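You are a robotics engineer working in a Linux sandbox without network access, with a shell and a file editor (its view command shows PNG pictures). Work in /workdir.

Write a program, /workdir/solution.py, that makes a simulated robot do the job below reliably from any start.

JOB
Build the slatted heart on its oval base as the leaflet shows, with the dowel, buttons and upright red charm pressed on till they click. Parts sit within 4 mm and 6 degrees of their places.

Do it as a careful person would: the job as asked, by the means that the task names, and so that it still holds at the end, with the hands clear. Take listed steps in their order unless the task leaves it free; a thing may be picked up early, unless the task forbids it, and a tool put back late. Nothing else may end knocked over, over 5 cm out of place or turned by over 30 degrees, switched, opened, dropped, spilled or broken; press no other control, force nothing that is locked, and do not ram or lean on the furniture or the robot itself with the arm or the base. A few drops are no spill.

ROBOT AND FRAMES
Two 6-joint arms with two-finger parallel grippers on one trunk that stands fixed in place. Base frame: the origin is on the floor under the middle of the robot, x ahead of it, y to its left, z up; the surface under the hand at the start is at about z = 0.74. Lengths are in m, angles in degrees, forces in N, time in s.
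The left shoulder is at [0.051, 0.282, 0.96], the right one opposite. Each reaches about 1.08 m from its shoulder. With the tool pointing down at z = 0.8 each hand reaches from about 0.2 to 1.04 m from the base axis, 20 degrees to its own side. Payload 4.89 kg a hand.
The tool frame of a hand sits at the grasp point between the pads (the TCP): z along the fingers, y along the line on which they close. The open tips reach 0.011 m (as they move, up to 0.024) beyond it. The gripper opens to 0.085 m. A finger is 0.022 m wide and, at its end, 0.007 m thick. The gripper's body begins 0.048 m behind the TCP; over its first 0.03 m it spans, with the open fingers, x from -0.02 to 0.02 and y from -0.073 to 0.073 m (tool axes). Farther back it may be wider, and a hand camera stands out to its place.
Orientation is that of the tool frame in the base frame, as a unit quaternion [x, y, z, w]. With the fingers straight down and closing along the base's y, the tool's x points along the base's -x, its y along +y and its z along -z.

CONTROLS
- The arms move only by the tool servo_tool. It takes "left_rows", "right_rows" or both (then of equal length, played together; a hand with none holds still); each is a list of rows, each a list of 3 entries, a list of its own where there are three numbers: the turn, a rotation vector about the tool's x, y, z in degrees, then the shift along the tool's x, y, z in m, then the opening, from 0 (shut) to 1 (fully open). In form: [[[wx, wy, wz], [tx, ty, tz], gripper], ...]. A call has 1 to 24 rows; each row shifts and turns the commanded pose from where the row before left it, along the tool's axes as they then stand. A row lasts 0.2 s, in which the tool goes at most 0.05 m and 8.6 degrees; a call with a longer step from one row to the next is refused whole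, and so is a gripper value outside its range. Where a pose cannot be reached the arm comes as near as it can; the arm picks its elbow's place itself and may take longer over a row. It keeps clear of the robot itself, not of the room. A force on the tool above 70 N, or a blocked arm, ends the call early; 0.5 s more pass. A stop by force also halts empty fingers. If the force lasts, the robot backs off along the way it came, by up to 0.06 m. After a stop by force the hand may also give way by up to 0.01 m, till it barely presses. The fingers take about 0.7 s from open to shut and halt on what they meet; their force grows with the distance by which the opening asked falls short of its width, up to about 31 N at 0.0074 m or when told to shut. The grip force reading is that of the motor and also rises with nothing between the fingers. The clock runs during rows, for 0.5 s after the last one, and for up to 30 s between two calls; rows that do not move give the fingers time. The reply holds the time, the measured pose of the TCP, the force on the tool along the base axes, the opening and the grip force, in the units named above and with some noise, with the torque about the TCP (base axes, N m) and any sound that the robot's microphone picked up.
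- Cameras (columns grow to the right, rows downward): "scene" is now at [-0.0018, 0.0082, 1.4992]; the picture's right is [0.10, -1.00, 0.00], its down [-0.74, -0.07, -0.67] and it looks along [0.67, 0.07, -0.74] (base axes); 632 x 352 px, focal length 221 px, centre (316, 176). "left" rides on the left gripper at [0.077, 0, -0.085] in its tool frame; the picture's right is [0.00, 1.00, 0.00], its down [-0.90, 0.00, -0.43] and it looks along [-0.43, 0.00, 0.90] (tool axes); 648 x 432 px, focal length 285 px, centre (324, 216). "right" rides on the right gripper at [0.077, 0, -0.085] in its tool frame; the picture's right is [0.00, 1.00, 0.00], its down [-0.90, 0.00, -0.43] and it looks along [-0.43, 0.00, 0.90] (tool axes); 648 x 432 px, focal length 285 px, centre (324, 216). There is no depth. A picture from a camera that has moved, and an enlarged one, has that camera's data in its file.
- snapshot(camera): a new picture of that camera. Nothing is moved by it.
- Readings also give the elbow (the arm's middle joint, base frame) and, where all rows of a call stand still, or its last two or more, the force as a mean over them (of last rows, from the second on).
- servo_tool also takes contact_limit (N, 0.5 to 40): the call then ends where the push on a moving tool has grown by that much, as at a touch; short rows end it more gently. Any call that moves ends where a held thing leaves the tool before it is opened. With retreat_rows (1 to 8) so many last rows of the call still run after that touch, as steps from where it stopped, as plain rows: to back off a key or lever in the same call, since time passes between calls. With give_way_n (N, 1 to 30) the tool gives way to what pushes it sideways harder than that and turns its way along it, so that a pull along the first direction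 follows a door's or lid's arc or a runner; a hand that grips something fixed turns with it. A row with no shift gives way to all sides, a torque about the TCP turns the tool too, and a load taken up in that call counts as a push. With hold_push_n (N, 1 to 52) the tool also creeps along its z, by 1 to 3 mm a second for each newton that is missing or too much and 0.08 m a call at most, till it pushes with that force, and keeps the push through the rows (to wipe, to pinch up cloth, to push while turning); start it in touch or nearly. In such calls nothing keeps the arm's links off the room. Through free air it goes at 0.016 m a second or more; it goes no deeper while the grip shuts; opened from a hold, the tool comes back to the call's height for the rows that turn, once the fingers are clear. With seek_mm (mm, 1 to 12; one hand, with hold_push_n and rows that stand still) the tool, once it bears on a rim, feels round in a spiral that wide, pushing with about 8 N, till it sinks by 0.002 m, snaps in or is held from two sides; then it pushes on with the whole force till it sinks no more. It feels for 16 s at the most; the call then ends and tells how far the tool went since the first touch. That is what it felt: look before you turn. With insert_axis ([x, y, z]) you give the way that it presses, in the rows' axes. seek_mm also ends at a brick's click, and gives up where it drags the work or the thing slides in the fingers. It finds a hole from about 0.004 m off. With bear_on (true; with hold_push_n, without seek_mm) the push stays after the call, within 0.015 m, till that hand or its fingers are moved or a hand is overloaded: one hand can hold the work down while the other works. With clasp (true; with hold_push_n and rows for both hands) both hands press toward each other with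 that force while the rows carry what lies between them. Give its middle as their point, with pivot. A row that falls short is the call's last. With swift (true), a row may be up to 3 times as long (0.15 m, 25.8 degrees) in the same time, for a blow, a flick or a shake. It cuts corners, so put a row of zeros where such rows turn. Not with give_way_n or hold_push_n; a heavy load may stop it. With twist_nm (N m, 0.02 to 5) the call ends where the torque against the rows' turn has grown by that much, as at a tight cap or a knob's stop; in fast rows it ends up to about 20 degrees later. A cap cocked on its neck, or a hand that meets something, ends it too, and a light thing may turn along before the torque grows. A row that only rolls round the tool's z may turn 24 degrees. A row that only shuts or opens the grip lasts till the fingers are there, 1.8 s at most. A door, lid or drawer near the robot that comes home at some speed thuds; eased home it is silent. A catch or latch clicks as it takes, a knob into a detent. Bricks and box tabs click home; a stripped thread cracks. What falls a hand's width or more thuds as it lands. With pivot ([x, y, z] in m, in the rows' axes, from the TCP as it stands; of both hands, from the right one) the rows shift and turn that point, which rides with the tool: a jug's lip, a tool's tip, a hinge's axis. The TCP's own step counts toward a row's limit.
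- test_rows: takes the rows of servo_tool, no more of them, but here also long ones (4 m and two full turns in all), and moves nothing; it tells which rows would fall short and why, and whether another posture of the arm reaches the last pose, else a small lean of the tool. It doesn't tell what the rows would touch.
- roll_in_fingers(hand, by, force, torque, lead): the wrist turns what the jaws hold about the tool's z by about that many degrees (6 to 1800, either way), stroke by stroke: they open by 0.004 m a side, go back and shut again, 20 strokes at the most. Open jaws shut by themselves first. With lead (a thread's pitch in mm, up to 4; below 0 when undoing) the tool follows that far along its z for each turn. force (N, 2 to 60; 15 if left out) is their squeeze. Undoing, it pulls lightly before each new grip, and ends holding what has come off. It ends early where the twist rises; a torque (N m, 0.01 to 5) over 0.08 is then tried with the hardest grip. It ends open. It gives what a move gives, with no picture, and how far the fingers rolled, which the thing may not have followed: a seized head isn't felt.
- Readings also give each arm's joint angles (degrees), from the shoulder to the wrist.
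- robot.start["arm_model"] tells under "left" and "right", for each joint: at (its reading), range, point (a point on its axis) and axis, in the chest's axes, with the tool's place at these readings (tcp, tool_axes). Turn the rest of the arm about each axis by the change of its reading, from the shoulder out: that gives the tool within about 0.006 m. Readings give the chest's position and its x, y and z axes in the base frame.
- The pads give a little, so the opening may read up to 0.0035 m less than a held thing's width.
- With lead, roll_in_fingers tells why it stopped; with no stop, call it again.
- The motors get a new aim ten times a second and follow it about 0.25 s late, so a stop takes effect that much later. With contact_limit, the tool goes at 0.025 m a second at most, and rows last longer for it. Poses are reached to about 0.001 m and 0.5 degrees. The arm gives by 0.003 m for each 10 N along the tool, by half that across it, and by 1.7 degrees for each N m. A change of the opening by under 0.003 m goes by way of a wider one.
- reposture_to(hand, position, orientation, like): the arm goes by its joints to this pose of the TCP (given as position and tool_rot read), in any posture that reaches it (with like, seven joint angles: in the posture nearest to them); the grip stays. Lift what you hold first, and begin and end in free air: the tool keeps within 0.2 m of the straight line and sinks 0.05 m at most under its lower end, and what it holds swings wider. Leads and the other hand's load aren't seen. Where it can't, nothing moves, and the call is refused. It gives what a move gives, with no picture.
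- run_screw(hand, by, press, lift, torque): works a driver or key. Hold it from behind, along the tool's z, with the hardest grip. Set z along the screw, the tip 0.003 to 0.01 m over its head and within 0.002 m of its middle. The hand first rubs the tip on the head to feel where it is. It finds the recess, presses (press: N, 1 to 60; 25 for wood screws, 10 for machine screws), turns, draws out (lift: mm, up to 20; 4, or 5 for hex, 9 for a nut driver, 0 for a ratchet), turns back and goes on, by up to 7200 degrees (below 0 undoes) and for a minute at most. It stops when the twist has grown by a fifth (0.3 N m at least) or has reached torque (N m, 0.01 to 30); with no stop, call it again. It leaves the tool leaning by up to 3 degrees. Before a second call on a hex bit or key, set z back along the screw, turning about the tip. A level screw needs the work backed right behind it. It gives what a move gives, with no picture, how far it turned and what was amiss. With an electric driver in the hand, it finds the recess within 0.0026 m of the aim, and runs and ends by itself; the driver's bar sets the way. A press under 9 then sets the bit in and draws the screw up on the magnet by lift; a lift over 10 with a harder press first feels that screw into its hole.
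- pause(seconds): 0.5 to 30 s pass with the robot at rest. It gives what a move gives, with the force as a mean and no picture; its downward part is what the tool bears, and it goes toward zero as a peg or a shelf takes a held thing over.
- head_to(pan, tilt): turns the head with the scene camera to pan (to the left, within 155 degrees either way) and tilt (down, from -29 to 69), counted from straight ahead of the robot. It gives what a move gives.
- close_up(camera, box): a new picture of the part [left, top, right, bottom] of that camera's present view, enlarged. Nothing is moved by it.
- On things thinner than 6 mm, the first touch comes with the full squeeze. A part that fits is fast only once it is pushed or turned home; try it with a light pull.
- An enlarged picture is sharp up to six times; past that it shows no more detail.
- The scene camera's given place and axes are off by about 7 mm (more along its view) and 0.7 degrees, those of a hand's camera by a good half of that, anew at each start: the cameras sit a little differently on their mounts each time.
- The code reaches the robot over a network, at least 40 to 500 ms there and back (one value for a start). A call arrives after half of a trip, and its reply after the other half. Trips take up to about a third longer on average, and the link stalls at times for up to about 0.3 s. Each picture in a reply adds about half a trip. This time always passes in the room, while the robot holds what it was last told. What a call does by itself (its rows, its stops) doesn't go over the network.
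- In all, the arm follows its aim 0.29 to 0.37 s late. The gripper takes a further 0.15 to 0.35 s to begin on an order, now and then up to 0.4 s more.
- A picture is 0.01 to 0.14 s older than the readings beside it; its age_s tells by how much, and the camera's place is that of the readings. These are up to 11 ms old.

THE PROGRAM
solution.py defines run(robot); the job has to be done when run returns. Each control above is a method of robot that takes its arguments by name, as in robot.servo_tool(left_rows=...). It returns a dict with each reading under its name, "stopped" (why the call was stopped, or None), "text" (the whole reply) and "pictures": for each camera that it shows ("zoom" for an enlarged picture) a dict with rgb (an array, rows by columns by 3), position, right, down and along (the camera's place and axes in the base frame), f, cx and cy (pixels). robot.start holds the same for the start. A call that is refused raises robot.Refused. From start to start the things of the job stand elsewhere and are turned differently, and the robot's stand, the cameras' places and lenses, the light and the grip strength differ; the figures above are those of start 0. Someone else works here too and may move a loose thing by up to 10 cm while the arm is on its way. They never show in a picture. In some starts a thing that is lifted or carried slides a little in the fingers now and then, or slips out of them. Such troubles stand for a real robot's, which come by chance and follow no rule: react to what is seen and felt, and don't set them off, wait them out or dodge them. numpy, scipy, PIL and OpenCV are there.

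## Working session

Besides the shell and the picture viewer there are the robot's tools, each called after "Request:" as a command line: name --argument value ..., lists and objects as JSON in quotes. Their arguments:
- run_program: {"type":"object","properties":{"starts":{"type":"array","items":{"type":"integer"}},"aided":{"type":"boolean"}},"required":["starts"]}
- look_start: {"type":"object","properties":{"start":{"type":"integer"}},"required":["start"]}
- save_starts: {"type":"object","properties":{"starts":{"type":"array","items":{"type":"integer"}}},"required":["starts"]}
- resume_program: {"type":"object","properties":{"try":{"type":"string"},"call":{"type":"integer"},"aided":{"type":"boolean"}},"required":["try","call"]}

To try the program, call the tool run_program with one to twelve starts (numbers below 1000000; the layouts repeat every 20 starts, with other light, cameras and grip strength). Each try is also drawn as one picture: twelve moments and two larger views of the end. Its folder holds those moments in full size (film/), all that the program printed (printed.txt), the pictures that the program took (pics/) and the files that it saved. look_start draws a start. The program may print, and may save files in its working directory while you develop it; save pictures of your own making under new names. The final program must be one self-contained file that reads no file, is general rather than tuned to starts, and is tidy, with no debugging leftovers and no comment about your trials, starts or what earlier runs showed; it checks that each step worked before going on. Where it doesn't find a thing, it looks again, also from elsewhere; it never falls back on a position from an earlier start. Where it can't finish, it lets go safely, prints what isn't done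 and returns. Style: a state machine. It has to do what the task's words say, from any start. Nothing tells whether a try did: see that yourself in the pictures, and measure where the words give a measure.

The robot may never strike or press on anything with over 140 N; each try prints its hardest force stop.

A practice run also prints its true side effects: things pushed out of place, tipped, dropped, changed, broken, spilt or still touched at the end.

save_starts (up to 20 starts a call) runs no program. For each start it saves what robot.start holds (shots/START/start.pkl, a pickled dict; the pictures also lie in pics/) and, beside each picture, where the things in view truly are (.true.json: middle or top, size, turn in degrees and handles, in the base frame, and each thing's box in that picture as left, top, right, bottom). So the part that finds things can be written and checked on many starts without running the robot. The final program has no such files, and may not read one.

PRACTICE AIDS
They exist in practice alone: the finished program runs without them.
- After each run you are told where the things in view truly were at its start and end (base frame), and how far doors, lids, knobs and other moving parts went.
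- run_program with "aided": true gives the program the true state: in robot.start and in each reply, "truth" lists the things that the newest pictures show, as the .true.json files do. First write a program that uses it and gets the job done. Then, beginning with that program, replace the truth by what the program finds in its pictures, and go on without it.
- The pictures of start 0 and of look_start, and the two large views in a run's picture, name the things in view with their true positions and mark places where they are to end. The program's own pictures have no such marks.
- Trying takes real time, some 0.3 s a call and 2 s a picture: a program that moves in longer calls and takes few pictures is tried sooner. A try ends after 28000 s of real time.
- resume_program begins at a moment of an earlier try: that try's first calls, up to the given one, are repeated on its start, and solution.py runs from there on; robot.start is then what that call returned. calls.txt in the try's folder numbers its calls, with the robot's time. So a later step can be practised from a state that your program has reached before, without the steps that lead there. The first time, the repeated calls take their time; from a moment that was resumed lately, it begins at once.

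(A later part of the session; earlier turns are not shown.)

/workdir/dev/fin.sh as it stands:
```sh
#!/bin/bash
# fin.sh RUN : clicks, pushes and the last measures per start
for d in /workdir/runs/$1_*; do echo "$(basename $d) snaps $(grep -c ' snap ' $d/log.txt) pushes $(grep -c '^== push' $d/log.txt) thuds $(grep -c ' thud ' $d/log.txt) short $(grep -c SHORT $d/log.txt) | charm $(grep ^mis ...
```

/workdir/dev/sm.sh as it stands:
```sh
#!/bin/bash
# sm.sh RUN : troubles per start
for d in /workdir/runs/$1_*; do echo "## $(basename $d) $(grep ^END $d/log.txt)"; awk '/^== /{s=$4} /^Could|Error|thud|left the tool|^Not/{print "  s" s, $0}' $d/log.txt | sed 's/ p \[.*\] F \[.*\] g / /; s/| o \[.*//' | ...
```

Request:
run_program --starts '[82,83,84,85,86,87,88,90,91,92,93,95]'

```text
start 82: the program ran to its end; ended at 1461 s after 812 calls; force stops 0; side effects: none; picture: runs/058_start82/film.png
truly, at the start (base frame, m): oval base middle [0.35, 0.04, 0.749], turned -114.0 degrees; large bead middle [0.529, -0.273, 0.757], turned -139.0 degrees; large bead middle [0.245, -0.251, 0.752], turned -105.0 degrees; large bead middle [0.441, -0.198, 0.757], turned -83.0 degrees; batten frame middle [0.568, 0.017, 0.756], turned 1.0 degrees; white slat middle [0.513, 0.317, 0.756], turned -93.0 degrees; blue slat middle [0.378, 0.322, 0.756], turned -93.0 degrees; purple slat middle [0.438, 0.32, 0.76], turned -93.0 degrees; black slat middle [0.308, 0.326, 0.756], turned -93.0 degrees; square dowel middle [0.55, -0.39, 0.844], turned -90.0 degrees; wooden button middle [0.55, -0.421, 0.752], turned 138.0 degrees; wooden button middle [0.466, -0.121, 0.747], turned 90.0 degrees; wooden button middle [0.64, -0.383, 0.747], turned -10.0 degrees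; wooden button middle [0.539, -0.111, 0.747], turned -94.0 degrees; red heart charm middle [0.546, -0.213, 0.751], turned 33.0 degrees; heart leaflet middle [0.778, 0.053, 0.873], turned -102.0 degrees
truly, at the end (base frame, m): oval base middle [0.556, 0.058, 0.749], turned -90.0 degrees; large bead middle [0.556, 0.059, 0.8], turned -138.0 degrees; large bead middle [0.556, 0.057, 0.823], turned -161.0 degrees; large bead middle [0.557, 0.058, 0.777], turned -83.0 degrees; batten frame middle [0.548, 0.059, 0.953], turned -90.0 degrees; white slat middle [0.545, 0.059, 0.873], turned -90.0 degrees; blue slat middle [0.544, 0.059, 0.926], turned -90.0 degrees; purple slat middle [0.539, 0.059, 0.965], turned -90.0 degrees; black slat middle [0.542, 0.058, 1.016], turned -90.0 degrees; square dowel middle [0.556, 0.058, 0.844], turned 180.0 degrees; wooden button middle [0.535, 0.032, 0.892], turned -89.0 degrees; wooden button middle [0.532, 0.032, 1.009], turned 177.0 degrees; wooden button middle [0.534, 0.032, 0.926], turned 134.0 degrees; wooden button middle [0.533, 0.032, 0.965], turned 94.0 degrees; wooden button middle [0.533, 0.086, 0.965], turned 92.0 degrees; wooden button middle [0.535, 0.086, 0.892], turned -91.0 degrees
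END step 18 clicks 10 calls 812 t 1460.7

start 83: the program ran to its end; ended at 1682 s after 852 calls; force stops 0; side effects: none; picture: runs/058_start83/film.png
truly, at the start (base frame, m): oval base middle [0.811, 0.024, 0.749], turned 171.0 degrees; large bead middle [1.027, -0.421, 0.752], turned -35.0 degrees; large bead middle [0.594, -0.315, 0.752], turned 67.0 degrees; large bead middle [0.729, -0.227, 0.757], turned -54.0 degrees; batten frame middle [0.84, -0.17, 0.761], turned -90.0 degrees; white slat middle [0.88, 0.362, 0.756], turned -98.0 degrees; blue slat middle [0.746, 0.38, 0.756], turned -98.0 degrees; purple slat middle [0.778, 0.161, 0.747], turned 8.0 degrees; black slat middle [0.676, 0.389, 0.756], turned -98.0 degrees; square dowel middle [0.9, -0.34, 0.844], turned -90.0 degrees; wooden button middle [0.691, -0.286, 0.752], turned 127.0 degrees; wooden button middle [0.825, -0.333, 0.752], turned -23.0 degrees; wooden button middle [0.683, 0.055, 0.747], turned -21.0 degrees; wooden button middle [0.865, -0.262, 0.752], turned -155.0 degrees; wooden button middle [0.656, -0.333, 0.752], turned 137.0 degrees; wooden button middle [0.778, -0.357, 0.752], turned 77.0 degrees
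truly, at the end (base frame, m): oval base middle [0.659, 0.029, 0.749], turned 91.0 degrees; large bead middle [0.658, 0.029, 0.823], turned 54.0 degrees; large bead middle [0.658, 0.029, 0.8], turned 142.0 degrees; large bead middle [0.659, 0.03, 0.777], turned -44.0 degrees; batten frame middle [0.651, 0.029, 0.953], turned -90.0 degrees; white slat middle [0.648, 0.029, 0.873], turned -90.0 degrees; blue slat middle [0.647, 0.03, 0.926], turned -90.0 degrees; purple slat middle [0.642, 0.03, 0.965], turned -90.0 degrees; black slat middle [0.645, 0.029, 1.016], turned -90.0 degrees; square dowel middle [0.659, 0.029, 0.844], turned -90.0 degrees; wooden button middle [0.636, 0.056, 0.965], turned 90.0 degrees; wooden button middle [0.637, 0.002, 0.926], turned -91.0 degrees; wooden button middle [0.638, 0.002, 0.892], turned 93.0 degrees; wooden button middle [0.637, 0.056, 0.892], turned -93.0 degrees; wooden button middle [0.635, 0.002, 1.009], turned 90.0 degrees; wooden button middle [0.637, 0.056, 0.926], turned -155.0 degrees
END step 18 clicks 10 calls 852 t 1682.2

start 84: the program ran to its end; ended at 1428 s after 746 calls; force stops 0; side effects: none; picture: runs/058_start84/film.png
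truly, at the start (base frame, m): oval base middle [0.846, 0.048, 0.749], turned -87.0 degrees; large bead middle [0.911, -0.081, 0.752], turned -31.0 degrees; large bead middle [0.702, -0.43, 0.752], turned 64.0 degrees; large bead middle [1.056, -0.256, 0.752], turned -119.0 degrees; batten frame middle [0.679, -0.02, 0.756], turned -104.0 degrees; white slat middle [0.886, 0.347, 0.756], turned -103.0 degrees; blue slat middle [0.754, 0.377, 0.756], turned -103.0 degrees; purple slat middle [0.813, 0.363, 0.76], turned -103.0 degrees; black slat middle [0.685, 0.392, 0.756], turned -103.0 degrees; square dowel middle [0.9, -0.34, 0.844], turned -90.0 degrees; wooden button middle [0.956, -0.013, 0.747], turned 111.0 degrees; wooden button middle [0.734, -0.327, 0.752], turned 178.0 degrees; wooden button middle [0.603, -0.244, 0.747], turned -117.0 degrees; wooden button middle [0.644, -0.36, 0.752], turned 66.0 degrees; wooden button middle [0.691, 0.096, 0.747], turned 23.0 degrees; wooden button middle [0.763, -0.12, 0.752], turned 177.0 degrees
truly, at the end (base frame, m): oval base middle [0.647, 0.03, 0.749], turned -89.0 degrees; large bead middle [0.647, 0.03, 0.8], turned -29.0 degrees; large bead middle [0.646, 0.03, 0.777], turned -123.0 degrees; large bead middle [0.647, 0.03, 0.823], turned -43.0 degrees; batten frame middle [0.64, 0.03, 0.953], turned -89.0 degrees; white slat middle [0.636, 0.03, 0.873], turned -89.0 degrees; blue slat middle [0.635, 0.03, 0.926], turned -89.0 degrees; purple slat middle [0.63, 0.029, 0.965], turned -89.0 degrees; black slat middle [0.634, 0.029, 1.016], turned -89.0 degrees; square dowel middle [0.647, 0.03, 0.844], turned 1.0 degrees; wooden button middle [0.625, 0.057, 0.893], turned -89.0 degrees; wooden button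 middle [0.624, 0.002, 1.009], turned 71.0 degrees; wooden button middle [0.624, 0.056, 1.01], turned -89.0 degrees; wooden button middle [0.626, 0.003, 0.892], turned 91.0 degrees; wooden button middle [0.625, 0.057, 0.927], turned 90.0 degrees; wooden button middle [0.625, 0.003, 0.926], turned 91.0 degrees
END step 18 clicks 10 calls 746 t 1428.4

start 85: the program ran to its end; ended at 1429 s after 729 calls; force stops 0; side effects: none; picture: runs/058_start85/film.png
truly, at the start (base frame, m): oval base middle [0.643, -0.123, 0.749], turned -103.0 degrees; large bead middle [0.733, -0.269, 0.752], turned -20.0 degrees; large bead middle [0.405, -0.474, 0.757], turned 145.0 degrees; large bead middle [0.508, -0.14, 0.752], turned 124.0 degrees; batten frame middle [0.577, -0.367, 0.761], turned 103.0 degrees; white slat middle [0.641, 0.188, 0.756], turned -90.0 degrees; blue slat middle [0.346, 0.164, 0.743], turned 90.0 degrees; purple slat middle [0.51, 0.025, 0.747], turned 1.0 degrees; black slat middle [0.436, 0.188, 0.756], turned -90.0 degrees; square dowel middle [0.65, -0.49, 0.844], turned -90.0 degrees; wooden button middle [0.401, -0.345, 0.752], turned 46.0 degrees; wooden button middle [0.84, -0.434, 0.747], turned 162.0 degrees; wooden button middle [0.393, -0.021, 0.747], turned -163.0 degrees; wooden button middle [0.381, -0.077, 0.747], turned -39.0 degrees; wooden button middle [0.532, -0.521, 0.752], turned -176.0 degrees; red heart charm middle [0.745, -0.429, 0.746], turned -176.0 degrees
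truly, at the end (base frame, m): oval base middle [0.548, -0.137, 0.749], turned -90.0 degrees; large bead middle [0.549, -0.138, 0.823], turned -18.0 degrees; large bead middle [0.549, -0.138, 0.777], turned 87.0 degrees; large bead middle [0.549, -0.137, 0.8], turned 104.0 degrees; batten frame middle [0.541, -0.137, 0.953], turned -90.0 degrees; white slat middle [0.538, -0.138, 0.873], turned -90.0 degrees; blue slat middle [0.536, -0.137, 0.926], turned -90.0 degrees; purple slat middle [0.531, -0.138, 0.965], turned -90.0 degrees; black slat middle [0.534, -0.137, 1.016], turned -90.0 degrees; square dowel middle [0.548, -0.137, 0.844], turned 90.0 degrees; wooden button middle [0.527, -0.11, 0.892], turned -91.0 degrees; wooden button middle [0.524, -0.164, 1.009], turned 91.0 degrees; wooden button middle [0.526, -0.11, 0.926], turned 90.0 degrees; wooden button middle [0.526, -0.11, 0.965], turned 95.0 degrees; wooden button middle [0.524, -0.11, 1.009], turned -85.0 degrees; wooden button middle [0.525, -0.164, 0.965], turned -92.0 degrees
END step 18 clicks 10 calls 729 t 1428.5

start 86: the program ran to its end; ended at 1533 s after 733 calls; force stops 0; side effects: none; picture: runs/058_start86/film.png
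truly, at the start (base frame, m): oval base middle [0.794, 0.024, 0.749], turned 103.0 degrees; large bead middle [0.915, -0.143, 0.752], turned 113.0 degrees; large bead middle [0.698, -0.244, 0.757], turned 135.0 degrees; large bead middle [0.617, -0.309, 0.757], turned 144.0 degrees; batten frame middle [0.807, -0.252, 0.761], turned -147.0 degrees; white slat middle [0.849, 0.31, 0.756], turned -93.0 degrees; blue slat middle [0.714, 0.318, 0.756], turned -93.0 degrees; purple slat middle [0.775, 0.314, 0.76], turned -93.0 degrees; black slat middle [0.644, 0.322, 0.756], turned -93.0 degrees; square dowel middle [0.85, -0.39, 0.844], turned -90.0 degrees; wooden button middle [0.639, -0.085, 0.747], turned 21.0 degrees; wooden button middle [0.565, 0.016, 0.747], turned -44.0 degrees; wooden button middle [0.54, -0.276, 0.747], turned 50.0 degrees; wooden button middle [0.677, 0.103, 0.747], turned 164.0 degrees; wooden button middle [0.701, -0.503, 0.747], turned -175.0 degrees; wooden button middle [0.657, -0.017, 0.747], turned -3.0 degrees
truly, at the end (base frame, m): oval base middle [0.599, -0.04, 0.749], turned 89.0 degrees; large bead middle [0.6, -0.041, 0.823], turned -164.0 degrees; large bead middle [0.599, -0.04, 0.777], turned 141.0 degrees; large bead middle [0.599, -0.04, 0.8], turned 127.0 degrees; batten frame middle [0.592, -0.04, 0.953], turned -91.0 degrees; white slat middle [0.588, -0.04, 0.873], turned -91.0 degrees; blue slat middle [0.588, -0.04, 0.926], turned -91.0 degrees; purple slat middle [0.583, -0.04, 0.965], turned -91.0 degrees; black slat middle [0.586, -0.04, 1.016], turned -91.0 degrees; square dowel middle [0.599, -0.04, 0.844], turned -1.0 degrees; wooden button middle [0.578, -0.013, 0.966], turned 91.0 degrees; wooden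 button middle [0.578, -0.067, 0.892], turned 94.0 degrees; wooden button middle [0.577, -0.067, 0.965], turned 90.0 degrees; wooden button middle [0.578, -0.013, 0.893], turned -91.0 degrees; wooden button middle [0.577, -0.013, 1.01], turned 85.0 degrees; wooden button middle [0.578, -0.013, 0.927], turned 84.0 degrees
END step 18 clicks 10 calls 733 t 1532.7

start 87: the program ran to its end; ended at 1712 s after 860 calls; force stops 0; side effects: none; picture: runs/058_start87/film.png
truly, at the start (base frame, m): oval base middle [0.797, 0.008, 0.749], turned -176.0 degrees; large bead middle [0.674, -0.273, 0.757], turned -79.0 degrees; large bead middle [0.822, -0.4, 0.752], turned -173.0 degrees; large bead middle [0.55, 0.013, 0.752], turned -62.0 degrees; batten frame middle [0.712, -0.157, 0.761], turned 83.0 degrees; white slat middle [0.799, 0.335, 0.756], turned -94.0 degrees; blue slat middle [0.664, 0.345, 0.756], turned -94.0 degrees; purple slat middle [0.725, 0.34, 0.76], turned -94.0 degrees; black slat middle [0.594, 0.35, 0.756], turned -94.0 degrees; square dowel middle [0.8, -0.34, 0.844], turned -90.0 degrees; wooden button middle [0.598, 0.061, 0.747], turned -158.0 degrees; wooden button middle [0.701, -0.485, 0.747], turned -125.0 degrees; wooden button middle [0.718, -0.4, 0.747], turned 162.0 degrees; wooden button middle [0.662, 0.037, 0.747], turned 153.0 degrees; wooden button middle [0.664, -0.008, 0.747], turned 0.0 degrees; wooden button middle [0.649, -0.231, 0.752], turned 27.0 degrees
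truly, at the end (base frame, m): oval base middle [0.604, 0.09, 0.749], turned -92.0 degrees; large bead middle [0.604, 0.089, 0.8], turned -56.0 degrees; large bead middle [0.604, 0.09, 0.823], turned 14.0 degrees; large bead middle [0.604, 0.09, 0.777], turned -26.0 degrees; batten frame middle [0.596, 0.089, 0.953], turned -91.0 degrees; white slat middle [0.593, 0.09, 0.873], turned -91.0 degrees; blue slat middle [0.592, 0.09, 0.926], turned -91.0 degrees; purple slat middle [0.587, 0.089, 0.965], turned -91.0 degrees; black slat middle [0.589, 0.089, 1.016], turned -91.0 degrees; square dowel middle [0.604, 0.09, 0.844], turned 89.0 degrees; wooden button middle [0.58, 0.116, 1.009], turned -95.0 degrees; wooden button middle [0.582, 0.117, 0.965], turned -89.0 degrees; wooden button middle [0.582, 0.063, 0.892], turned -91.0 degrees; wooden button middle [0.583, 0.117, 0.926], turned -90.0 degrees; wooden button middle [0.581, 0.063, 0.926], turned 91.0 degrees; wooden button middle [0.58, 0.063, 0.965], turned 90.0 degrees
END step 18 clicks 10 calls 860 t 1712.2

start 88: the program ran to its end; ended at 2234 s after 1054 calls; force stops 0; side effects: none; picture: runs/058_start88/film.png
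truly, at the start (base frame, m): oval base middle [0.602, 0.046, 0.749], turned -89.0 degrees; large bead middle [0.797, -0.206, 0.752], turned -33.0 degrees; large bead middle [0.617, -0.458, 0.752], turned 4.0 degrees; large bead middle [0.553, -0.323, 0.757], turned -117.0 degrees; batten frame middle [0.614, -0.212, 0.761], turned 82.0 degrees; white slat middle [0.625, 0.351, 0.756], turned -95.0 degrees; blue slat middle [0.434, 0.074, 0.743], turned -144.0 degrees; purple slat middle [0.517, 0.33, 0.76], turned 97.0 degrees; black slat middle [0.421, 0.367, 0.756], turned -95.0 degrees; square dowel middle [0.65, -0.34, 0.844], turned -90.0 degrees; wooden button middle [0.517, -0.245, 0.752], turned 82.0 degrees; wooden button middle [0.568, -0.443, 0.747], turned -57.0 degrees; wooden button middle [0.675, -0.291, 0.752], turned 107.0 degrees; wooden button middle [0.589, -0.075, 0.747], turned 65.0 degrees; wooden button middle [0.452, -0.353, 0.752], turned 134.0 degrees; wooden button middle [0.629, -0.096, 0.747], turned -36.0 degrees
truly, at the end (base frame, m): oval base middle [0.549, 0.093, 0.749], turned -89.0 degrees; large bead middle [0.549, 0.093, 0.823], turned -3.0 degrees; large bead middle [0.548, 0.093, 0.8], turned -91.0 degrees; large bead middle [0.55, 0.093, 0.777], turned -146.0 degrees; batten frame middle [0.542, 0.093, 0.953], turned -90.0 degrees; white slat middle [0.538, 0.093, 0.873], turned -90.0 degrees; blue slat middle [0.537, 0.093, 0.926], turned -90.0 degrees; purple slat middle [0.533, 0.093, 0.965], turned -90.0 degrees; black slat middle [0.536, 0.092, 1.016], turned -90.0 degrees; square dowel middle [0.549, 0.093, 0.844], turned 90.0 degrees; wooden button middle [0.526, 0.066, 1.009], turned -90.0 degrees; wooden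 button middle [0.527, 0.12, 0.927], turned -91.0 degrees; wooden button middle [0.528, 0.12, 0.893], turned 89.0 degrees; wooden button middle [0.527, 0.066, 0.926], turned 90.0 degrees; wooden button middle [0.527, 0.12, 0.966], turned -108.0 degrees; wooden button middle [0.527, 0.066, 0.965], turned 90.0 degrees
END step 18 clicks 10 calls 1054 t 2233.6

start 90: the program ran to its end; ended at 1865 s after 977 calls; force stops 0; side effects: none; picture: runs/058_start90/film.png
truly, at the start (base frame, m): oval base middle [0.528, 0.156, 0.749], turned -72.0 degrees; large bead middle [0.62, 0.004, 0.752], turned -16.0 degrees; large bead middle [0.55, -0.206, 0.757], turned 167.0 degrees; large bead middle [0.391, 0.14, 0.752], turned 126.0 degrees; batten frame middle [0.277, 0.171, 0.756], turned 173.0 degrees; white slat middle [0.548, 0.422, 0.756], turned -91.0 degrees; blue slat middle [0.413, 0.424, 0.756], turned -91.0 degrees; purple slat middle [0.473, 0.423, 0.76], turned -91.0 degrees; black slat middle [0.342, 0.425, 0.756], turned -91.0 degrees; square dowel middle [0.55, -0.29, 0.844], turned -90.0 degrees; wooden button middle [0.46, -0.194, 0.752], turned -94.0 degrees; wooden button middle [0.427, -0.389, 0.747], turned 92.0 degrees; wooden button middle [0.462, -0.299, 0.752], turned 162.0 degrees; wooden button middle [0.416, -0.316, 0.752], turned -9.0 degrees; wooden button middle [0.496, -0.079, 0.752], turned 122.0 degrees; red heart charm middle [0.348, -0.014, 0.746], turned 175.0 degrees
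truly, at the end (base frame, m): oval base middle [0.559, 0.165, 0.749], turned -91.0 degrees; large bead middle [0.56, 0.165, 0.823], turned -30.0 degrees; large bead middle [0.559, 0.166, 0.777], turned 160.0 degrees; large bead middle [0.56, 0.165, 0.8], turned 115.0 degrees; batten frame middle [0.551, 0.166, 0.953], turned -91.0 degrees; white slat middle [0.548, 0.166, 0.873], turned -91.0 degrees; blue slat middle [0.547, 0.166, 0.926], turned -91.0 degrees; purple slat middle [0.542, 0.165, 0.965], turned -91.0 degrees; black slat middle [0.545, 0.166, 1.016], turned -91.0 degrees; square dowel middle [0.559, 0.165, 0.844], turned 89.0 degrees; wooden button middle [0.535, 0.139, 1.009], turned -92.0 degrees; wooden button middle [0.536, 0.139, 0.965], turned -90.0 degrees; wooden button middle [0.536, 0.193, 0.965], turned 90.0 degrees; wooden button middle [0.538, 0.193, 0.892], turned -91.0 degrees; wooden button middle [0.537, 0.193, 0.926], turned -93.0 degrees; wooden button middle [0.537, 0.139, 0.892], turned -83.0 degrees
END step 18 clicks 10 calls 977 t 1865.3

start 91: the program ran to its end; ended at 1343 s after 719 calls; force stops 0; side effects: none; picture: runs/058_start91/film.png
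truly, at the start (base frame, m): oval base middle [0.685, 0.052, 0.749], turned 79.0 degrees; large bead middle [0.596, -0.105, 0.752], turned -65.0 degrees; large bead middle [0.743, -0.117, 0.752], turned -68.0 degrees; large bead middle [0.46, -0.24, 0.752], turned -29.0 degrees; batten frame middle [0.693, -0.235, 0.761], turned -90.0 degrees; white slat middle [0.733, 0.323, 0.756], turned -94.0 degrees; blue slat middle [0.598, 0.333, 0.756], turned -94.0 degrees; purple slat middle [0.658, 0.328, 0.76], turned -94.0 degrees; black slat middle [0.528, 0.338, 0.756], turned -94.0 degrees; square dowel middle [0.753, -0.405, 0.844], turned -90.0 degrees; wooden button middle [0.567, 0.126, 0.747], turned -31.0 degrees; wooden button middle [0.509, -0.038, 0.747], turned -49.0 degrees; wooden button middle [0.835, -0.313, 0.747], turned -92.0 degrees; wooden button middle [0.738, -0.141, 0.747], turned 46.0 degrees; wooden button middle [0.486, -0.086, 0.747], turned 124.0 degrees; wooden button middle [0.45, -0.321, 0.747], turned 2.0 degrees
truly, at the end (base frame, m): oval base middle [0.566, 0.079, 0.749], turned 88.0 degrees; large bead middle [0.566, 0.078, 0.777], turned -36.0 degrees; large bead middle [0.566, 0.078, 0.8], turned -92.0 degrees; large bead middle [0.566, 0.078, 0.823], turned -127.0 degrees; batten frame middle [0.558, 0.079, 0.953], turned -92.0 degrees; white slat middle [0.555, 0.079, 0.873], turned -92.0 degrees; blue slat middle [0.554, 0.08, 0.926], turned -92.0 degrees; purple slat middle [0.549, 0.08, 0.965], turned -92.0 degrees; black slat middle [0.551, 0.08, 1.016], turned -92.0 degrees; square dowel middle [0.566, 0.079, 0.844], turned -2.0 degrees; wooden button middle [0.545, 0.106, 0.926], turned 88.0 degrees; wooden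 button middle [0.542, 0.052, 0.965], turned 69.0 degrees; wooden button middle [0.546, 0.106, 0.892], turned 90.0 degrees; wooden button middle [0.544, 0.052, 0.892], turned -87.0 degrees; wooden button middle [0.544, 0.106, 0.965], turned -92.0 degrees; wooden button middle [0.543, 0.106, 1.009], turned 90.0 degrees
END step 18 clicks 10 calls 719 t 1342.8

start 92: the program ran to its end; ended at 1414 s after 727 calls; force stops 0; side effects: none; picture: runs/058_start92/film.png
truly, at the start (base frame, m): oval base middle [0.512, -0.131, 0.749], turned -104.0 degrees; large bead middle [0.349, -0.292, 0.757], turned -54.0 degrees; large bead middle [0.345, -0.474, 0.757], turned -89.0 degrees; large bead middle [0.632, -0.257, 0.752], turned -163.0 degrees; batten frame middle [0.477, -0.337, 0.761], turned -136.0 degrees; white slat middle [0.53, 0.139, 0.756], turned -90.0 degrees; blue slat middle [0.395, 0.14, 0.756], turned -90.0 degrees; purple slat middle [0.456, 0.14, 0.76], turned -90.0 degrees; black slat middle [0.325, 0.14, 0.756], turned -90.0 degrees; square dowel middle [0.55, -0.49, 0.844], turned -90.0 degrees; wooden button middle [0.439, -0.617, 0.747], turned 97.0 degrees; wooden button middle [0.606, -0.379, 0.747], turned -145.0 degrees; heart leaflet middle [0.769, -0.009, 0.873], turned -89.0 degrees; button tray middle [0.435, -0.395, 0.748], turned -90.0 degrees; slat tray middle [0.43, 0.14, 0.748], turned -90.0 degrees
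truly, at the end (base frame, m): oval base middle [0.555, -0.116, 0.749], turned -91.0 degrees; large bead middle [0.554, -0.116, 0.823], turned -42.0 degrees; large bead middle [0.555, -0.117, 0.777], turned -165.0 degrees; large bead middle [0.555, -0.116, 0.8], turned -165.0 degrees; batten frame middle [0.547, -0.116, 0.953], turned -90.0 degrees; white slat middle [0.544, -0.116, 0.873], turned -90.0 degrees; blue slat middle [0.543, -0.116, 0.926], turned -90.0 degrees; purple slat middle [0.538, -0.116, 0.965], turned -90.0 degrees; black slat middle [0.54, -0.117, 1.016], turned -90.0 degrees; square dowel middle [0.555, -0.116, 0.844], turned 90.0 degrees; wooden button middle [0.531, -0.089, 1.009], turned 87.0 degrees; wooden button middle [0.533, -0.143, 0.892], turned 108.0 degrees; wooden button middle [0.531, -0.143, 1.009], turned 90.0 degrees; wooden button middle [0.532, -0.143, 0.965], turned 90.0 degrees; wooden button middle [0.533, -0.089, 0.926], turned 89.0 degrees; wooden button middle [0.533, -0.143, 0.926], turned -90.0 degrees
END step 18 clicks 10 calls 727 t 1413.9

start 93: the program ran to its end; ended at 1466 s after 683 calls; force stops 0; side effects: none; picture: runs/058_start93/film.png
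truly, at the start (base frame, m): oval base middle [0.518, 0.002, 0.749], turned -95.0 degrees; large bead middle [0.555, -0.318, 0.757], turned -19.0 degrees; large bead middle [0.503, -0.525, 0.752], turned 141.0 degrees; large bead middle [0.357, -0.037, 0.752], turned -127.0 degrees; batten frame middle [0.49, -0.22, 0.761], turned -90.0 degrees; white slat middle [0.519, 0.324, 0.756], turned -91.0 degrees; blue slat middle [0.331, 0.09, 0.743], turned -146.0 degrees; purple slat middle [0.445, 0.326, 0.76], turned -91.0 degrees; black slat middle [0.314, 0.329, 0.756], turned -91.0 degrees; square dowel middle [0.55, -0.39, 0.844], turned -90.0 degrees; wooden button middle [0.57, -0.117, 0.747], turned 17.0 degrees; red heart charm middle [0.246, -0.208, 0.746], turned -76.0 degrees; heart leaflet middle [0.764, 0.001, 0.873], turned -75.0 degrees; button tray middle [0.435, -0.295, 0.748], turned -90.0 degrees; slat tray middle [0.419, 0.327, 0.748], turned -91.0 degrees
truly, at the end (base frame, m): oval base middle [0.554, 0.037, 0.749], turned -91.0 degrees; large bead middle [0.553, 0.037, 0.823], turned 44.0 degrees; large bead middle [0.553, 0.037, 0.777], turned 47.0 degrees; large bead middle [0.553, 0.037, 0.8], turned -134.0 degrees; batten frame middle [0.546, 0.038, 0.953], turned -91.0 degrees; white slat middle [0.543, 0.038, 0.873], turned -91.0 degrees; blue slat middle [0.541, 0.038, 0.926], turned -91.0 degrees; purple slat middle [0.536, 0.038, 0.965], turned -90.0 degrees; black slat middle [0.539, 0.037, 1.016], turned -91.0 degrees; square dowel middle [0.554, 0.037, 0.844], turned 89.0 degrees; wooden button middle [0.532, 0.065, 0.926], turned 92.0 degrees; wooden button middle [0.53, 0.011, 0.965], turned -79.0 degrees; wooden button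 middle [0.533, 0.065, 0.892], turned -90.0 degrees; wooden button middle [0.529, 0.011, 1.009], turned 94.0 degrees; wooden button middle [0.531, 0.011, 0.926], turned 88.0 degrees; wooden button middle [0.532, 0.011, 0.892], turned 87.0 degrees
END step 18 clicks 10 calls 683 t 1465.6

start 95: the program ran to its end; ended at 1320 s after 677 calls; force stops 0; side effects: none; picture: runs/058_start95/film.png
truly, at the start (base frame, m): oval base middle [0.543, 0.013, 0.749], turned -86.0 degrees; large bead middle [0.39, -0.349, 0.757], turned -168.0 degrees; large bead middle [0.398, -0.42, 0.752], turned 156.0 degrees; large bead middle [0.278, -0.065, 0.752], turned -144.0 degrees; batten frame middle [0.492, -0.216, 0.761], turned -27.0 degrees; white slat middle [0.545, 0.381, 0.756], turned -91.0 degrees; blue slat middle [0.297, 0.116, 0.743], turned -84.0 degrees; purple slat middle [0.47, 0.381, 0.76], turned -91.0 degrees; black slat middle [0.339, 0.383, 0.756], turned -91.0 degrees; square dowel middle [0.55, -0.34, 0.844], turned -90.0 degrees; wooden button middle [0.371, 0.127, 0.747], turned -33.0 degrees; wooden button middle [0.44, -0.013, 0.747], turned -81.0 degrees; wooden button middle [0.608, -0.142, 0.747], turned 55.0 degrees; wooden button middle [0.253, -0.262, 0.747], turned 24.0 degrees; wooden button middle [0.417, -0.08, 0.747], turned 131.0 degrees; wooden button middle [0.392, 0.056, 0.747], turned 116.0 degrees
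truly, at the end (base frame, m): oval base middle [0.557, 0.106, 0.749], turned -90.0 degrees; large bead middle [0.557, 0.106, 0.823], turned -154.0 degrees; large bead middle [0.557, 0.107, 0.8], turned 21.0 degrees; large bead middle [0.556, 0.106, 0.777], turned -133.0 degrees; batten frame middle [0.549, 0.106, 0.953], turned -90.0 degrees; white slat middle [0.546, 0.107, 0.873], turned -90.0 degrees; blue slat middle [0.545, 0.106, 0.926], turned -90.0 degrees; purple slat middle [0.54, 0.106, 0.965], turned -90.0 degrees; black slat middle [0.543, 0.106, 1.016], turned -90.0 degrees; square dowel middle [0.557, 0.106, 0.844], turned 90.0 degrees; wooden button middle [0.533, 0.133, 1.009], turned -92.0 degrees; wooden button middle [0.534, 0.079, 0.965], turned 93.0 degrees; wooden button middle [0.536, 0.079, 0.892], turned -89.0 degrees; wooden button middle [0.535, 0.079, 0.926], turned 94.0 degrees; wooden button middle [0.534, 0.133, 0.965], turned -87.0 degrees; wooden button middle [0.533, 0.079, 1.009], turned 89.0 degrees
END step 18 clicks 10 calls 677 t 1319.7
```

```bash
cd /workdir && dev/sm.sh 058 10; dev/fin.sh 058
```

```text
## 058_start82 END step 18 clicks 10 calls 812 t 1460.7
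      1   s2 Could not pick the next part up: the bead is not where it was.
      1   s15 Could not pick the next part up: the button is not where it was.
## 058_start83 END step 18 clicks 10 calls 852 t 1682.2
      1   s14 Could not put the part in its place: the button has slid too deep into the fingers.
## 058_start84 END step 18 clicks 10 calls 746 t 1428.4
## 058_start85 END step 18 clicks 10 calls 729 t 1428.5
      1   s16 Could not put the part in its place: the button has slid too deep into the fingers.
## 058_start86 END step 18 clicks 10 calls 733 t 1532.7
      1   s1 Could not make room and set the stand where both arms can work on it: the button is not where it was.
## 058_start87 END step 18 clicks 10 calls 860 t 1712.2
      1   s5    #338 t645.7 l n14 0.0505 thud STOP row 14   the held thing left the tool; the commanded pose is now the 
      1   s5 Could not put the part in its place: the white slat is not where it was.
      1   s10 Could not pick the next part up: the button is not where it was.
      1   s17 Could not pick the next part up: the charm is not where it was.
## 058_start88 END step 18 clicks 10 calls 1054 t 2233.6
      1   s3 Could not pick the next part up: the bead is not where it was.
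     10   s3 Could not decide what comes next: the bead is not where it was.
## 058_start90 END step 18 clicks 10 calls 977 t 1865.3
      1   s2 Could not pick the next part up: the bead is not where it was.
      1   s7    #347 t625.0 l n24 0.0214  STOP row 24   the held thing left the tool; the commanded pose is now the 
      1   s7 Could not put the part in its place: the purple slat is not where it was.
      1   s7 Could not lay a part so that it can be gripped for mounting: the purple slat cannot be gripped like that where it lies.
      1   s7 Could not lay a part so that it can be gripped for mounting: the purple slat is not where it was.
      1   s7    #429 t779.2 r n9 0.0173  STOP row 9 (  the held thing left the tool; the commanded pose is now the 
      1   s7 Could not lay a part so that it can be gripped for mounting: the purple slat is not where it was.
      1   s8 Could not put the part in its place: the black slat has slid too deep into the fingers.
      1   s16 Could not pick the next part up: the button is not where it was.
      2   s16 Could not pick the next part up: the button cannot be gripped like that where it lies.
## 058_start91 END step 18 clicks 10 calls 719 t 1342.8
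## 058_start92 END step 18 clicks 10 calls 727 t 1413.9
      1   s14 Could not pick the next part up: the button is not where it was.
## 058_start93 END step 18 clicks 10 calls 683 t 1465.6
      1   s0 Could not put the part in its place: the dowel has slid in the fingers.
## 058_start95 END step 18 clicks 10 calls 677 t 1319.7
058_start82 snaps 10 pushes 4 thuds 0 short 0 | charm misfit [0.2 1.2] | twist 0.40  | The heart is built. | 
058_start83 snaps 10 pushes 5 thuds 0 short 0 | charm misfit [0.8 0.9] | twist 0.06  | The heart is built. | 
058_start84 snaps 10 pushes 4 thuds 0 short 0 | charm misfit [0.9 0.9] | twist 0.05  | The heart is built. | 
058_start85 snaps 10 pushes 4 thuds 0 short 0 | charm misfit [0.6 0.1] | twist 0.38  | The heart is built. | 
058_start86 snaps 10 pushes 4 thuds 0 short 0 | charm misfit [0.5 0.7] | twist 1.02  | The heart is built. | 
058_start87 snaps 10 pushes 4 thuds 1 short 0 | charm misfit [0.3 1.7] | twist 0.02  | The heart is built. | 
058_start88 snaps 10 pushes 4 thuds 0 short 0 | charm misfit [0.8 0.2] | twist 0.26  | The heart is built. | 
058_start90 snaps 10 pushes 4 thuds 0 short 0 | charm misfit [0.  0.2] | twist 1.16  | The heart is built. | 
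058_start91 snaps 10 pushes 4 thuds 0 short 0 | charm misfit [0.3 0.1] | twist 0.78  | The heart is built. | 
058_start92 snaps 10 pushes 4 thuds 0 short 0 | charm misfit [1.  0.3] | twist 0.84  | The heart is built. | 
058_start93 snaps 10 pushes 4 thuds 0 short 0 | charm misfit [0.2 0.2] | twist 0.83  | The heart is built. | 
058_start95 snaps 10 pushes 4 thuds 0 short 0 | charm misfit [0.4 0.2] | twist 0.46  | The heart is built. | 
```

```bash
cd /workdir && awk '/^== /{s=$4} s==3' runs/058_start88/log.txt | cut -c1-200 | head -70; cat dev/src/38_scene.py dev/src/37_spotting.py
```

```text
== choose step 3 #173 t315.9 cpu20
== fetch step 3 #173 t315.9 cpu20
  fit21 #177 locate s0.99 d [-2.41 -0.22  0.   -0.   -0.    0.  ] at [ 796.5 -206.7  740. ]
   #182 t330.9 r n12 p [ 797.3 -218.6  764.7] F [0.5, 1.1, -0.4] g 0.0396    | o [ 382.6  402.3 1188.3]
Could not pick the next part up: the bead is not where it was.
== recover step 3 #185 t335.5 cpu21
== choose step 3 #222 t403.7 cpu30
Could not decide what comes next: the bead is not where it was.
== recover step 3 #222 t403.7 cpu30
== choose step 3 #257 t499.5 cpu37
Could not decide what comes next: the bead is not where it was.
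== recover step 3 #257 t499.5 cpu37
== choose step 3 #289 t576.4 cpu46
Could not decide what comes next: the bead is not where it was.
== recover step 3 #289 t576.4 cpu46
== choose step 3 #324 t672.4 cpu54
Could not decide what comes next: the bead is not where it was.
== recover step 3 #324 t672.4 cpu54
== choose step 3 #359 t757.8 cpu63
Could not decide what comes next: the bead is not where it was.
== recover step 3 #359 t757.8 cpu63
== choose step 3 #394 t850.2 cpu75
Could not decide what comes next: the bead is not where it was.
== recover step 3 #394 t850.2 cpu75
== choose step 3 #425 t918.4 cpu85
Could not decide what comes next: the bead is not where it was.
== recover step 3 #425 t918.4 cpu85
== choose step 3 #460 t1011.4 cpu94
Could not decide what comes next: the bead is not where it was.
== recover step 3 #460 t1011.4 cpu94
== choose step 3 #495 t1093.8 cpu102
Could not decide what comes next: the bead is not where it was.
== recover step 3 #495 t1093.8 cpu102
== choose step 3 #532 t1198.6 cpu110
Could not decide what comes next: the bead is not where it was.
== recover step 3 #532 t1198.6 cpu110
== choose step 3 #535 t1206.2 cpu111
== fetch step 3 #535 t1206.2 cpu111
  fit22 #539 locate s0.88 d [0.04 0.37 0.   0.   0.   0.  ] at [ 879.5 -231.6  740. ]
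   #546 t1224.4 r n11 p [ 874.4 -238.9  767.8] F [-0.5, 0.0, 0.4] g 0.0399    | o [ 382.5  401.3 1188.1]
   gap 19.0 -> 0.0294
== mount step 3 #549 t1228.6 cpu111
  fit23 #552 measure_hold s0.72 d [ 0.    0.03 -0.32 -0.06 -0.   -0.  ] at [548.5  96.8 997.8]
  fit24 #553 measure_host s0.82 d [-1.4  -1.17  0.   -0.14  0.16  1.86] at [548.7  95.2 740. ]
  fit25 #554 measure_host s0.92 d [-0.13  0.03  0.    0.   -0.    0.  ] at [548.8  95.3 740. ]
   #555 t1238.0 r n8 p [548.8  85.  979.3] F [-1.1, -0.4, -0.1] g 0.0294    | o [ 382.5  401.3 1188.1]
   #560 t1246.5 r n16 p [549.4  85.6 970.4] F [0.6, 0.4, 1.7] g 0.0294  STOP row 13   | o [ 382.5  401.3 1188.1]
   #561 t1255.2 r n3 p [549.1  86.6 890.6] F [-0.4, -0.1, 0.1] g 0.0294    | o [ 382.5  401.3 1188.1]
   #562 t1258.2 r n11 p [548.6  86.8 846.7] F [0.1, -0.3, 0.3] g 0.0294    | o [ 382.5  401.4 1188.1]
   #563 t1260.1 r n5 p [548.5  86.6 839.3] F [-0.4, -0.2, 1.3] g 0.0294    | o [ 382.5  401.3 1188.1]
== check step 3 #566 t1264.2 cpu112
  fit26 #567 misfit s0.83 d [ 1.06 -0.86  0.22  0.06 -0.3   0.  ] at [548.1  94.1 811.8]
misfit [0.2 0.3]
# ------------------------------------------------------ what is known of the table

class Scene:
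    """The trays, the leaflet, the loose parts and the parts that are built in."""

    def __init__(self, trays, leaflet, edge):
        self.trays, self.leaflet, self.edge = trays, Thing(LEAFLET, leaflet), edge
        self.loose, self.built, self.dowel_in_holder = [], [], True
        corners = np.vstack([points_of(tray.layers()) for tray in trays])
        self.low, self.high = corners.min(0)[:2], corners.max(0)[:2]
        self.zone = np.array([(edge, self.low[1] - 230), self.high + (190, 110)])
        self.walls = [box((-500, 2000), (-2000, min(-610, self.low[1] - 270)), (0, 2000)),
                      box((leaflet[0, 3] + 170, 2000), (-2000, 2000), (0, 2000))]

    def all(self, kind):
        return [thing for thing in self.loose if thing.kind is kind]

    def find_built(self, kind):
        return next((thing for thing in self.built if thing.kind is kind), None)

    @property
    def rails(self):
        return Thing(RAILS, self.trays[1].pose)

    @property
    def stand(self):
        return self.find_built(STAND) or self.all(STAND)[0]

    def host(self, seat):
        return self.find_built(seat.host) or (self.all(seat.host) or [self.stand])[0]

    def riders(self, host):
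        """The host and the parts that move with it."""
        if host not in self.built:
            return [host]
        return self.built if host.kind is STAND else self.built[self.built.index(self.find_built(FRAME)):]

    def displace(self, host, pose):
        change = pose @ inverse(host.pose)
        for thing in self.riders(host):
            thing.pose = change @ thing.pose

    @staticmethod
    def shown(things, trusted):
        """The layers of parts that are built together, seen from the front. Slats and beads
        have some play, so their outlines count only if they are named as trusted."""
        layers = []
        for thing in things:
            layers += thing.layers(thing in trusted or thing.kind is BUTTON and trusted[0].kind is FRAME)
            if thing.kind in SLATS:
                layers.append(PEG_ENDS.moved(thing.pose, trusted[0].kind is FRAME))
        return layers

    def build_in(self, seat):
        host = self.host(seat)
        if seat.kind is DOWEL:
            host.kind = STAND
        else:
            self.built.append(Thing(seat.kind, host.pose @ seat.pose))

    def forget(self, thing):
        standing_dowel = thing.kind in (DOWEL, HOLDER) and self.dowel_in_holder
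        gone = self.all(DOWEL) + self.all(HOLDER) if standing_dowel else [thing]
        self.loose = [other for other in self.loose if other not in gone or other.kind is STAND]

    def without(self, thing):
        return self.with_heart(self.built, [other for other in self.loose if other is not thing])

    def with_heart(self, built, loose):
        """The same table with other parts on it, for planning ahead."""
        other = copy.copy(self)
        other.built, other.loose = built, loose
        return other

    def level(self, kind, point):
        """The height of what a thing of this kind would lie on there."""
        for tray in self.trays:
            if (np.abs(apply(inverse(tray.pose), point)[:2]) < (137, 157)).all():
                return TABLE + (13 if tray is self.trays[1] and kind in (*SLATS, FRAME) else 5)
        if self.built and kind in SMALL_PARTS and length(apply(inverse(self.stand.pose), point)[:2] / (79, 55)) < 1:
            return TABLE + 19
        return TABLE

    def obstacles(self, without=()):
        things = [*self.trays, self.rails, self.leaflet, *self.loose, *self.built]
        return self.walls + [piece for thing in things if thing not in without for piece in thing.boxes()]

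    @staticmethod
    def covers(view, things, above=0.0):
        """Where the things show, as far as they reach above this height."""
        layers = [layer for thing in things for layer in thing.layers() if points_of([layer])[:, 2].max() > above]
        return cv2.dilate(silhouette(view, layers), np.ones((5, 5))) > 0.2

    def update(self, view, cover):
        """Takes in a picture from above: drops what is plainly gone, adds what shows."""
        ground = view.on_level(np.indices(view.size).T, TABLE)
        hidden = (cover[::2, ::2] > 0) | (ground[..., 0] < self.edge + 5)
        if hidden.mean() > 0.95:
            return
        masks = colour_masks(view, hidden)
        on_stand = self.covers(view, self.built + self.all(STAND))
        masks["black"] &= ~on_stand
        hidden |= self.covers(view, [self.leaflet, *self.built], TABLE + 25)
        zone = ((ground[..., :2] > self.zone[0]) & (ground[..., :2] < self.zone[1])).all(2)
        zone &= (length(ground - place(view.camera)) < 760) & (view.depth(ground) > 0)
        clear = zone & ~hidden & ~self.covers(view, self.all(DOWEL) if self.dowel_in_holder else [])
        clear[:12] = clear[-12:] = clear[:, :12] = clear[:, -12:] = False
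        glare = (view.rgb.min(2) > 248)[zone].mean() > 0.3 if zone.any() else True
        for thing in [thing for thing in self.loose if thing.kind is not STAND and not glare]:
            shape = silhouette(view, thing.layers()) > 0.6
            if shape.any() and clear[shape].mean() > 0.9 and masks[thing.kind.colour][shape].mean() < 0.25:
                self.forget(thing)
        for kinds in ((BASE, BLACK, DOWEL), (WHITE,), (BLUE,), (PURPLE,), (CHARM,), (FRAME, HOLDER), (BEAD, BUTTON)):
            if FRAME in kinds:
                hidden |= self.covers(view, [self.rails, *self.all(PURPLE)]) | masks["black"]
            if BEAD in kinds:
                hidden |= self.covers(view, self.all(FRAME) + self.all(HOLDER))
            wanted = [kind for kind in kinds if self.still_needed(kind) and not (kind is DOWEL and self.dowel_in_holder)]
            for thing in spot(view, masks[kinds[0].colour], hidden | on_stand & (BLACK in kinds), zone, wanted, self.level):
                self.add(thing)

    def still_needed(self, kind):
        if kind in (BASE, DOWEL) and self.all(STAND) + self.built:
            return 0
        return kind.count - sum(thing.kind is kind for thing in self.built)

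    def lacks(self, kind):
        return len(self.all(kind)) < self.still_needed(kind)

    def add(self, thing):
        """Notes a sighting, unless a larger or better one stands for the same thing."""
        def overlap(small, large):
            return min(piece.distance(small.middle) for piece in large.boxes()) < 4

        rivals = [other for other in self.loose if other.kind is thing.kind and thing.kind.count == 1
                  or other.kind.colour == thing.kind.colour and (overlap(thing, other) or overlap(other, thing))]
        if any((rival.kind.round, -rival.quality) <= (thing.kind.round, -thing.quality) for rival in rivals):
            return
        known = next((rival for rival in rivals if rival.kind is thing.kind), thing)
        known.pose, known.quality = thing.pose, thing.quality
        self.loose = [other for other in self.loose if other not in rivals] + [known]
        if known.kind is HOLDER and self.dowel_in_holder:
            self.loose = [other for other in self.loose if other.kind is not DOWEL] + [Thing(DOWEL, known.pose)]

    def measure_trays(self, view, cover):
        """Corrects the places of the trays whose rims show in a close picture."""
        near = [layer for thing in self.loose for layer in thing.layers() if view.depth(points_of([layer])).min() > 15]
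        cover = np.maximum(cover, 255 * (cv2.dilate(draw(view, near, np.eye(4))[0], np.ones((11, 11))) > 0)).astype(np.uint8)
        for tray in self.trays:
            if len(outline_samples(view, TRAY.layers, tray.pose, cover)[0]) > 50:
                found = best_fit([(greenness(view), TRAY.layers, cover)], [tray.pose], (4, 4, 0.01, 0.01, 0.01, 0.3), 8)
                if found.support > 0.8:
                    tray.pose = flat(*place(found.pose)[:2], TABLE, heading(found.pose))

    def spot_stand(self, view, cover):
        """Looks for the stand's base anywhere near its last place."""
        stand = self.stand
        hidden = cover[::2, ::2] > 0
        masks = colour_masks(view, hidden)
        hidden |= masks["wood"] | masks["white"] | masks["blue"] | masks["purple"]
        zone = length(view.on_level(np.indices(view.size).T, TABLE + 10) - place(stand.pose)) < 240
        found = spot(view, masks["black"], hidden, zone, [BASE], lambda kind, point: TABLE)
        if found:
            pose = max(found, key=lambda thing: thing.quality).pose
            self.displace(stand, pose @ turn(Z, 180 * (abs(wrap(heading(pose) - heading(stand.pose))) > 90)))


# ----------------------------------------------- spotting things by their colour

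def colour_masks(view, hidden):
    """Which pixels have which of the parts' colours, judged against the table's grey."""
    logs = np.log(cv2.GaussianBlur(view.rgb, (0, 0), 0.7) + 3)
    tint, light = logs[..., ::2] - logs[..., 1:2], logs.mean(2)
    bright = ~hidden & (light > np.percentile(light[~hidden], 30))
    samples = tint[bright][::29]
    closeness = np.exp(-(cdist(samples[::11], samples) / 0.025) ** 2)
    grey = np.average(samples, 0, closeness[np.argmax(closeness.sum(1) / (1 + 4 * length(samples[::11])))])
    red, blue = (tint - grey).transpose(2, 0, 1)
    around = cv2.medianBlur((40 * light).astype(np.uint8), 101) / 40
    level = np.median(light[bright & (length(tint - grey) < 0.04)])
    return {"green": (red < -0.055) & (blue < -0.05),
            "wood": (red - blue > 0.16) & (red > 0.03) & (red < 0.45),
            "red": red > 0.6,
            "blue": (blue - red > 0.33) & (red < -0.08),
            "purple": (red > 0.08) & (red < 0.6) & (blue > 0.27),
            "black": (light < level - 0.7) & (np.abs(red) < 0.15) & (blue > -0.05) & (blue < 0.25),
            "white": (light > np.maximum(around, level - 0.04) + 0.14) & (np.abs(red) < 0.07) & (np.abs(blue) < 0.11)}


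def silhouette(view, layers, pose=np.eye(4)):
    """How much of each pixel the layers cover."""
    canvas = (draw(view, layers, pose)[0] > 0).astype(np.float32)
    return cv2.resize(canvas, tuple(view.size), interpolation=cv2.INTER_AREA)


def best_match(view, signal, window, kind, poses):
    """Slides the kind's silhouettes over a window of the signal, which is 1 on its colour,
    -1 on others and 0 where unknown. Returns the best match's quality and pose."""
    best = (-1.0, None)
    corners = points_of(kind.layers)
    for pose in poses:
        pixels = view.project(apply(pose, corners))
        low, high = np.floor(pixels.min(0)).astype(int) - 4, np.ceil(pixels.max(0)).astype(int) + 5
        if (high - low > view.size).any():
            continue
        shape = silhouette(view.cropped(low, high), kind.layers, pose)
        kernel = shape - 0.8 * (cv2.dilate(shape, np.ones((7, 7))) - cv2.dilate(shape, np.ones((3, 3))))
        play = np.maximum(window[1] - window[0] - (high - low), 0) // 2 + 6 + (high - low) // 6
        first = (window[0] + window[1] - (high - low)) // 2 - play
        part = cv2.warpAffine(signal, np.c_[np.eye(2), -first], tuple(high - low + 2 * play))
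        _, score, _, at = cv2.minMaxLoc(cv2.matchTemplate(part, kernel, cv2.TM_CCORR))
        if score / np.abs(kernel).sum() > best[0]:
            middle = apply(pose, corners.mean(0))
            moved = view.on_level(view.project(middle) + first + at - low, middle[2])
            best = score / np.abs(kernel).sum(), shift(moved - middle) @ pose
    return best


def spot(view, mask, hidden, zone, kinds, level):
    """Explains the blobs of one colour that lie in the zone by things of these kinds."""
    signal = np.where(hidden, 0, np.where(mask, 1, -1)).astype(np.float32)
    labels = cv2.connectedComponents((mask & ~hidden).astype(np.uint8))[1]
    sizes = np.bincount(labels.ravel())
    inside = np.bincount(labels[zone], minlength=len(sizes))
    found = []
    for label in np.flatnonzero((inside >= np.maximum(12, 0.6 * sizes))[1:]) + 1:
        pixels = np.argwhere(labels == label)[:, ::-1]
        for kind in kinds:
            corners = apply(kind.rests[0], points_of(kind.layers))
            for _ in range(kind.count):
                pixels = pixels[signal[tuple(pixels.T[::-1])] > 0]
                if len(pixels) < 12:
                    break
                middle = view.on_level(pixels.mean(0), TABLE + 5 + corners[:, 2].mean())
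                lying = shift(-corners.mean(0) * (1, 1, 0)) @ kind.rests[0]
                poses = [flat(*middle[:2], level(kind, middle), yaw) @ lying for yaw in kind.headings(0, 6)]
                area = silhouette(view, kind.layers, poses[0]).sum()
                if view.depth(middle) < 100 or not 0.45 * area < len(pixels) < 6 * area:
                    break
                quality, pose = best_match(view, signal, (pixels.min(0), pixels.max(0)), kind, poses)
                if quality < (0.7 if kind.round else 0.55):
                    break
                signal[cv2.dilate(silhouette(view, kind.layers, pose), np.ones((3, 3))) > 0.1] = 0
                found.append(Thing(kind, pose, quality))
    return found


def find_trays(looks):
    """The trays that the pictures show, from right to left; a look is (view, cover)."""
    sights, spotted = [], []
    for view, cover in looks:
        hidden = cover[::2, ::2] > 0
        green = colour_masks(view, hidden)["green"].astype(np.uint8)
        green = cv2.morphologyEx(cv2.morphologyEx(green, cv2.MORPH_OPEN, np.ones((3, 3))), cv2.MORPH_CLOSE, np.ones((9, 9)))
        cv2.drawContours(green, cv2.findContours(green, cv2.RETR_EXTERNAL, cv2.CHAIN_APPROX_SIMPLE)[0], -1, 1, -1)
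        spotted += spot(view, green > 0, hidden, ~hidden, [TRAY], lambda kind, point: TABLE)
        painted = copy.copy(view)
        painted.rgb = np.dstack([60 * green] * 3).astype(np.float32)
        sights.append((painted, TRAY.layers, cover))
    trays = []
    for tray in sorted(spotted, key=lambda thing: -thing.quality):
        if all(length(place(tray.pose) - place(other.pose)) > 200 for other in trays):
            pose = fit(sights, tray.pose, (10, 10, 0.1, 0.1, 0.1, 4), reach=8).pose
            trays.append(Thing(TRAY, flat(*place(pose)[:2], TABLE, heading(pose) % 180 - 180)))
    return sorted(trays[:2], key=lambda tray: tray.pose[1, 3])


def greenness(view):
    """The view with all but the trays' hue taken out, so that shadows make no edges."""
    logs = np.log(cv2.GaussianBlur(view.rgb, (0, 0), 2.0) + 3)
    painted = copy.copy(view)
    painted.rgb = np.dstack([450 * (logs[..., 1] - logs[..., ::2].mean(2))] * 3)
    return painted


def find_table_edge(looks, trays):
    """The x at which the table ends in front of the trays."""
    corners = np.vstack([points_of(tray.layers()) for tray in trays])
    xs = corners[:, 0].min() - np.arange(0, 100, 2)
    points = np.array([[(x, y, TABLE) for y in np.linspace(corners[:, 1].min(), corners[:, 1].max(), 60)] for x in xs])
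    worth = np.zeros(len(xs))
    for view, cover in looks:
        logs = np.log(cv2.GaussianBlur(view.rgb, (0, 0), 1.0) + 3)
        logs[cover[::2, ::2] > 0] = logs[[0, -1]] = logs[:, [0, -1]] = np.nan
        outer, inner = (pick_out(logs, view.project(points + step * X)) for step in (-3, 3))
        worth += np.nansum(np.minimum(length(outer - inner), 0.25), 1)
    return xs[np.argmax(worth)]


def find_leaflet(looks, middle):
    """Tries places for the leaflet behind the middle of the trays; returns the best fit."""
    corners = points_of(LEAFLET.layers)[[0, 1, 3, 2]]
    outline = np.vstack([np.linspace(a, b, 14)[1:-1] for a, b in sides_of(corners)])
    poses = np.array([flat(middle[0] + x, middle[1] + y, TABLE, yaw) for x in range(260, 440, 8)
                      for y in range(-160, 161, 8) for yaw in range(-111, -68, 3)])
    points = [carried(poses, corners.mean(0) + (outline - corners.mean(0)) * grown) for grown in (0.975, 1.025)]
    worth = np.zeros(len(poses))
    for view, cover in looks:
        light = np.log(cv2.GaussianBlur(view.rgb.mean(2), (0, 0), 1.5) + 3)
        light[cover[::2, ::2] > 0] = light[[0, -1]] = light[:, [0, -1]] = np.nan
        inner, outer = (pick_out(light, view.project(ring)) for ring in points)
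        worth += np.nansum(np.clip(inner - outer, -0.1, 0.15), 1)
    sights = [(view, LEAFLET.layers, cover) for view, cover in looks]
    return max((fit(sights, poses[k], (20, 20, 0.1, 0.1, 0.1, 4), reach=10) for k in np.argsort(-worth)[:12:4]),
               key=lambda found: found.support)
```

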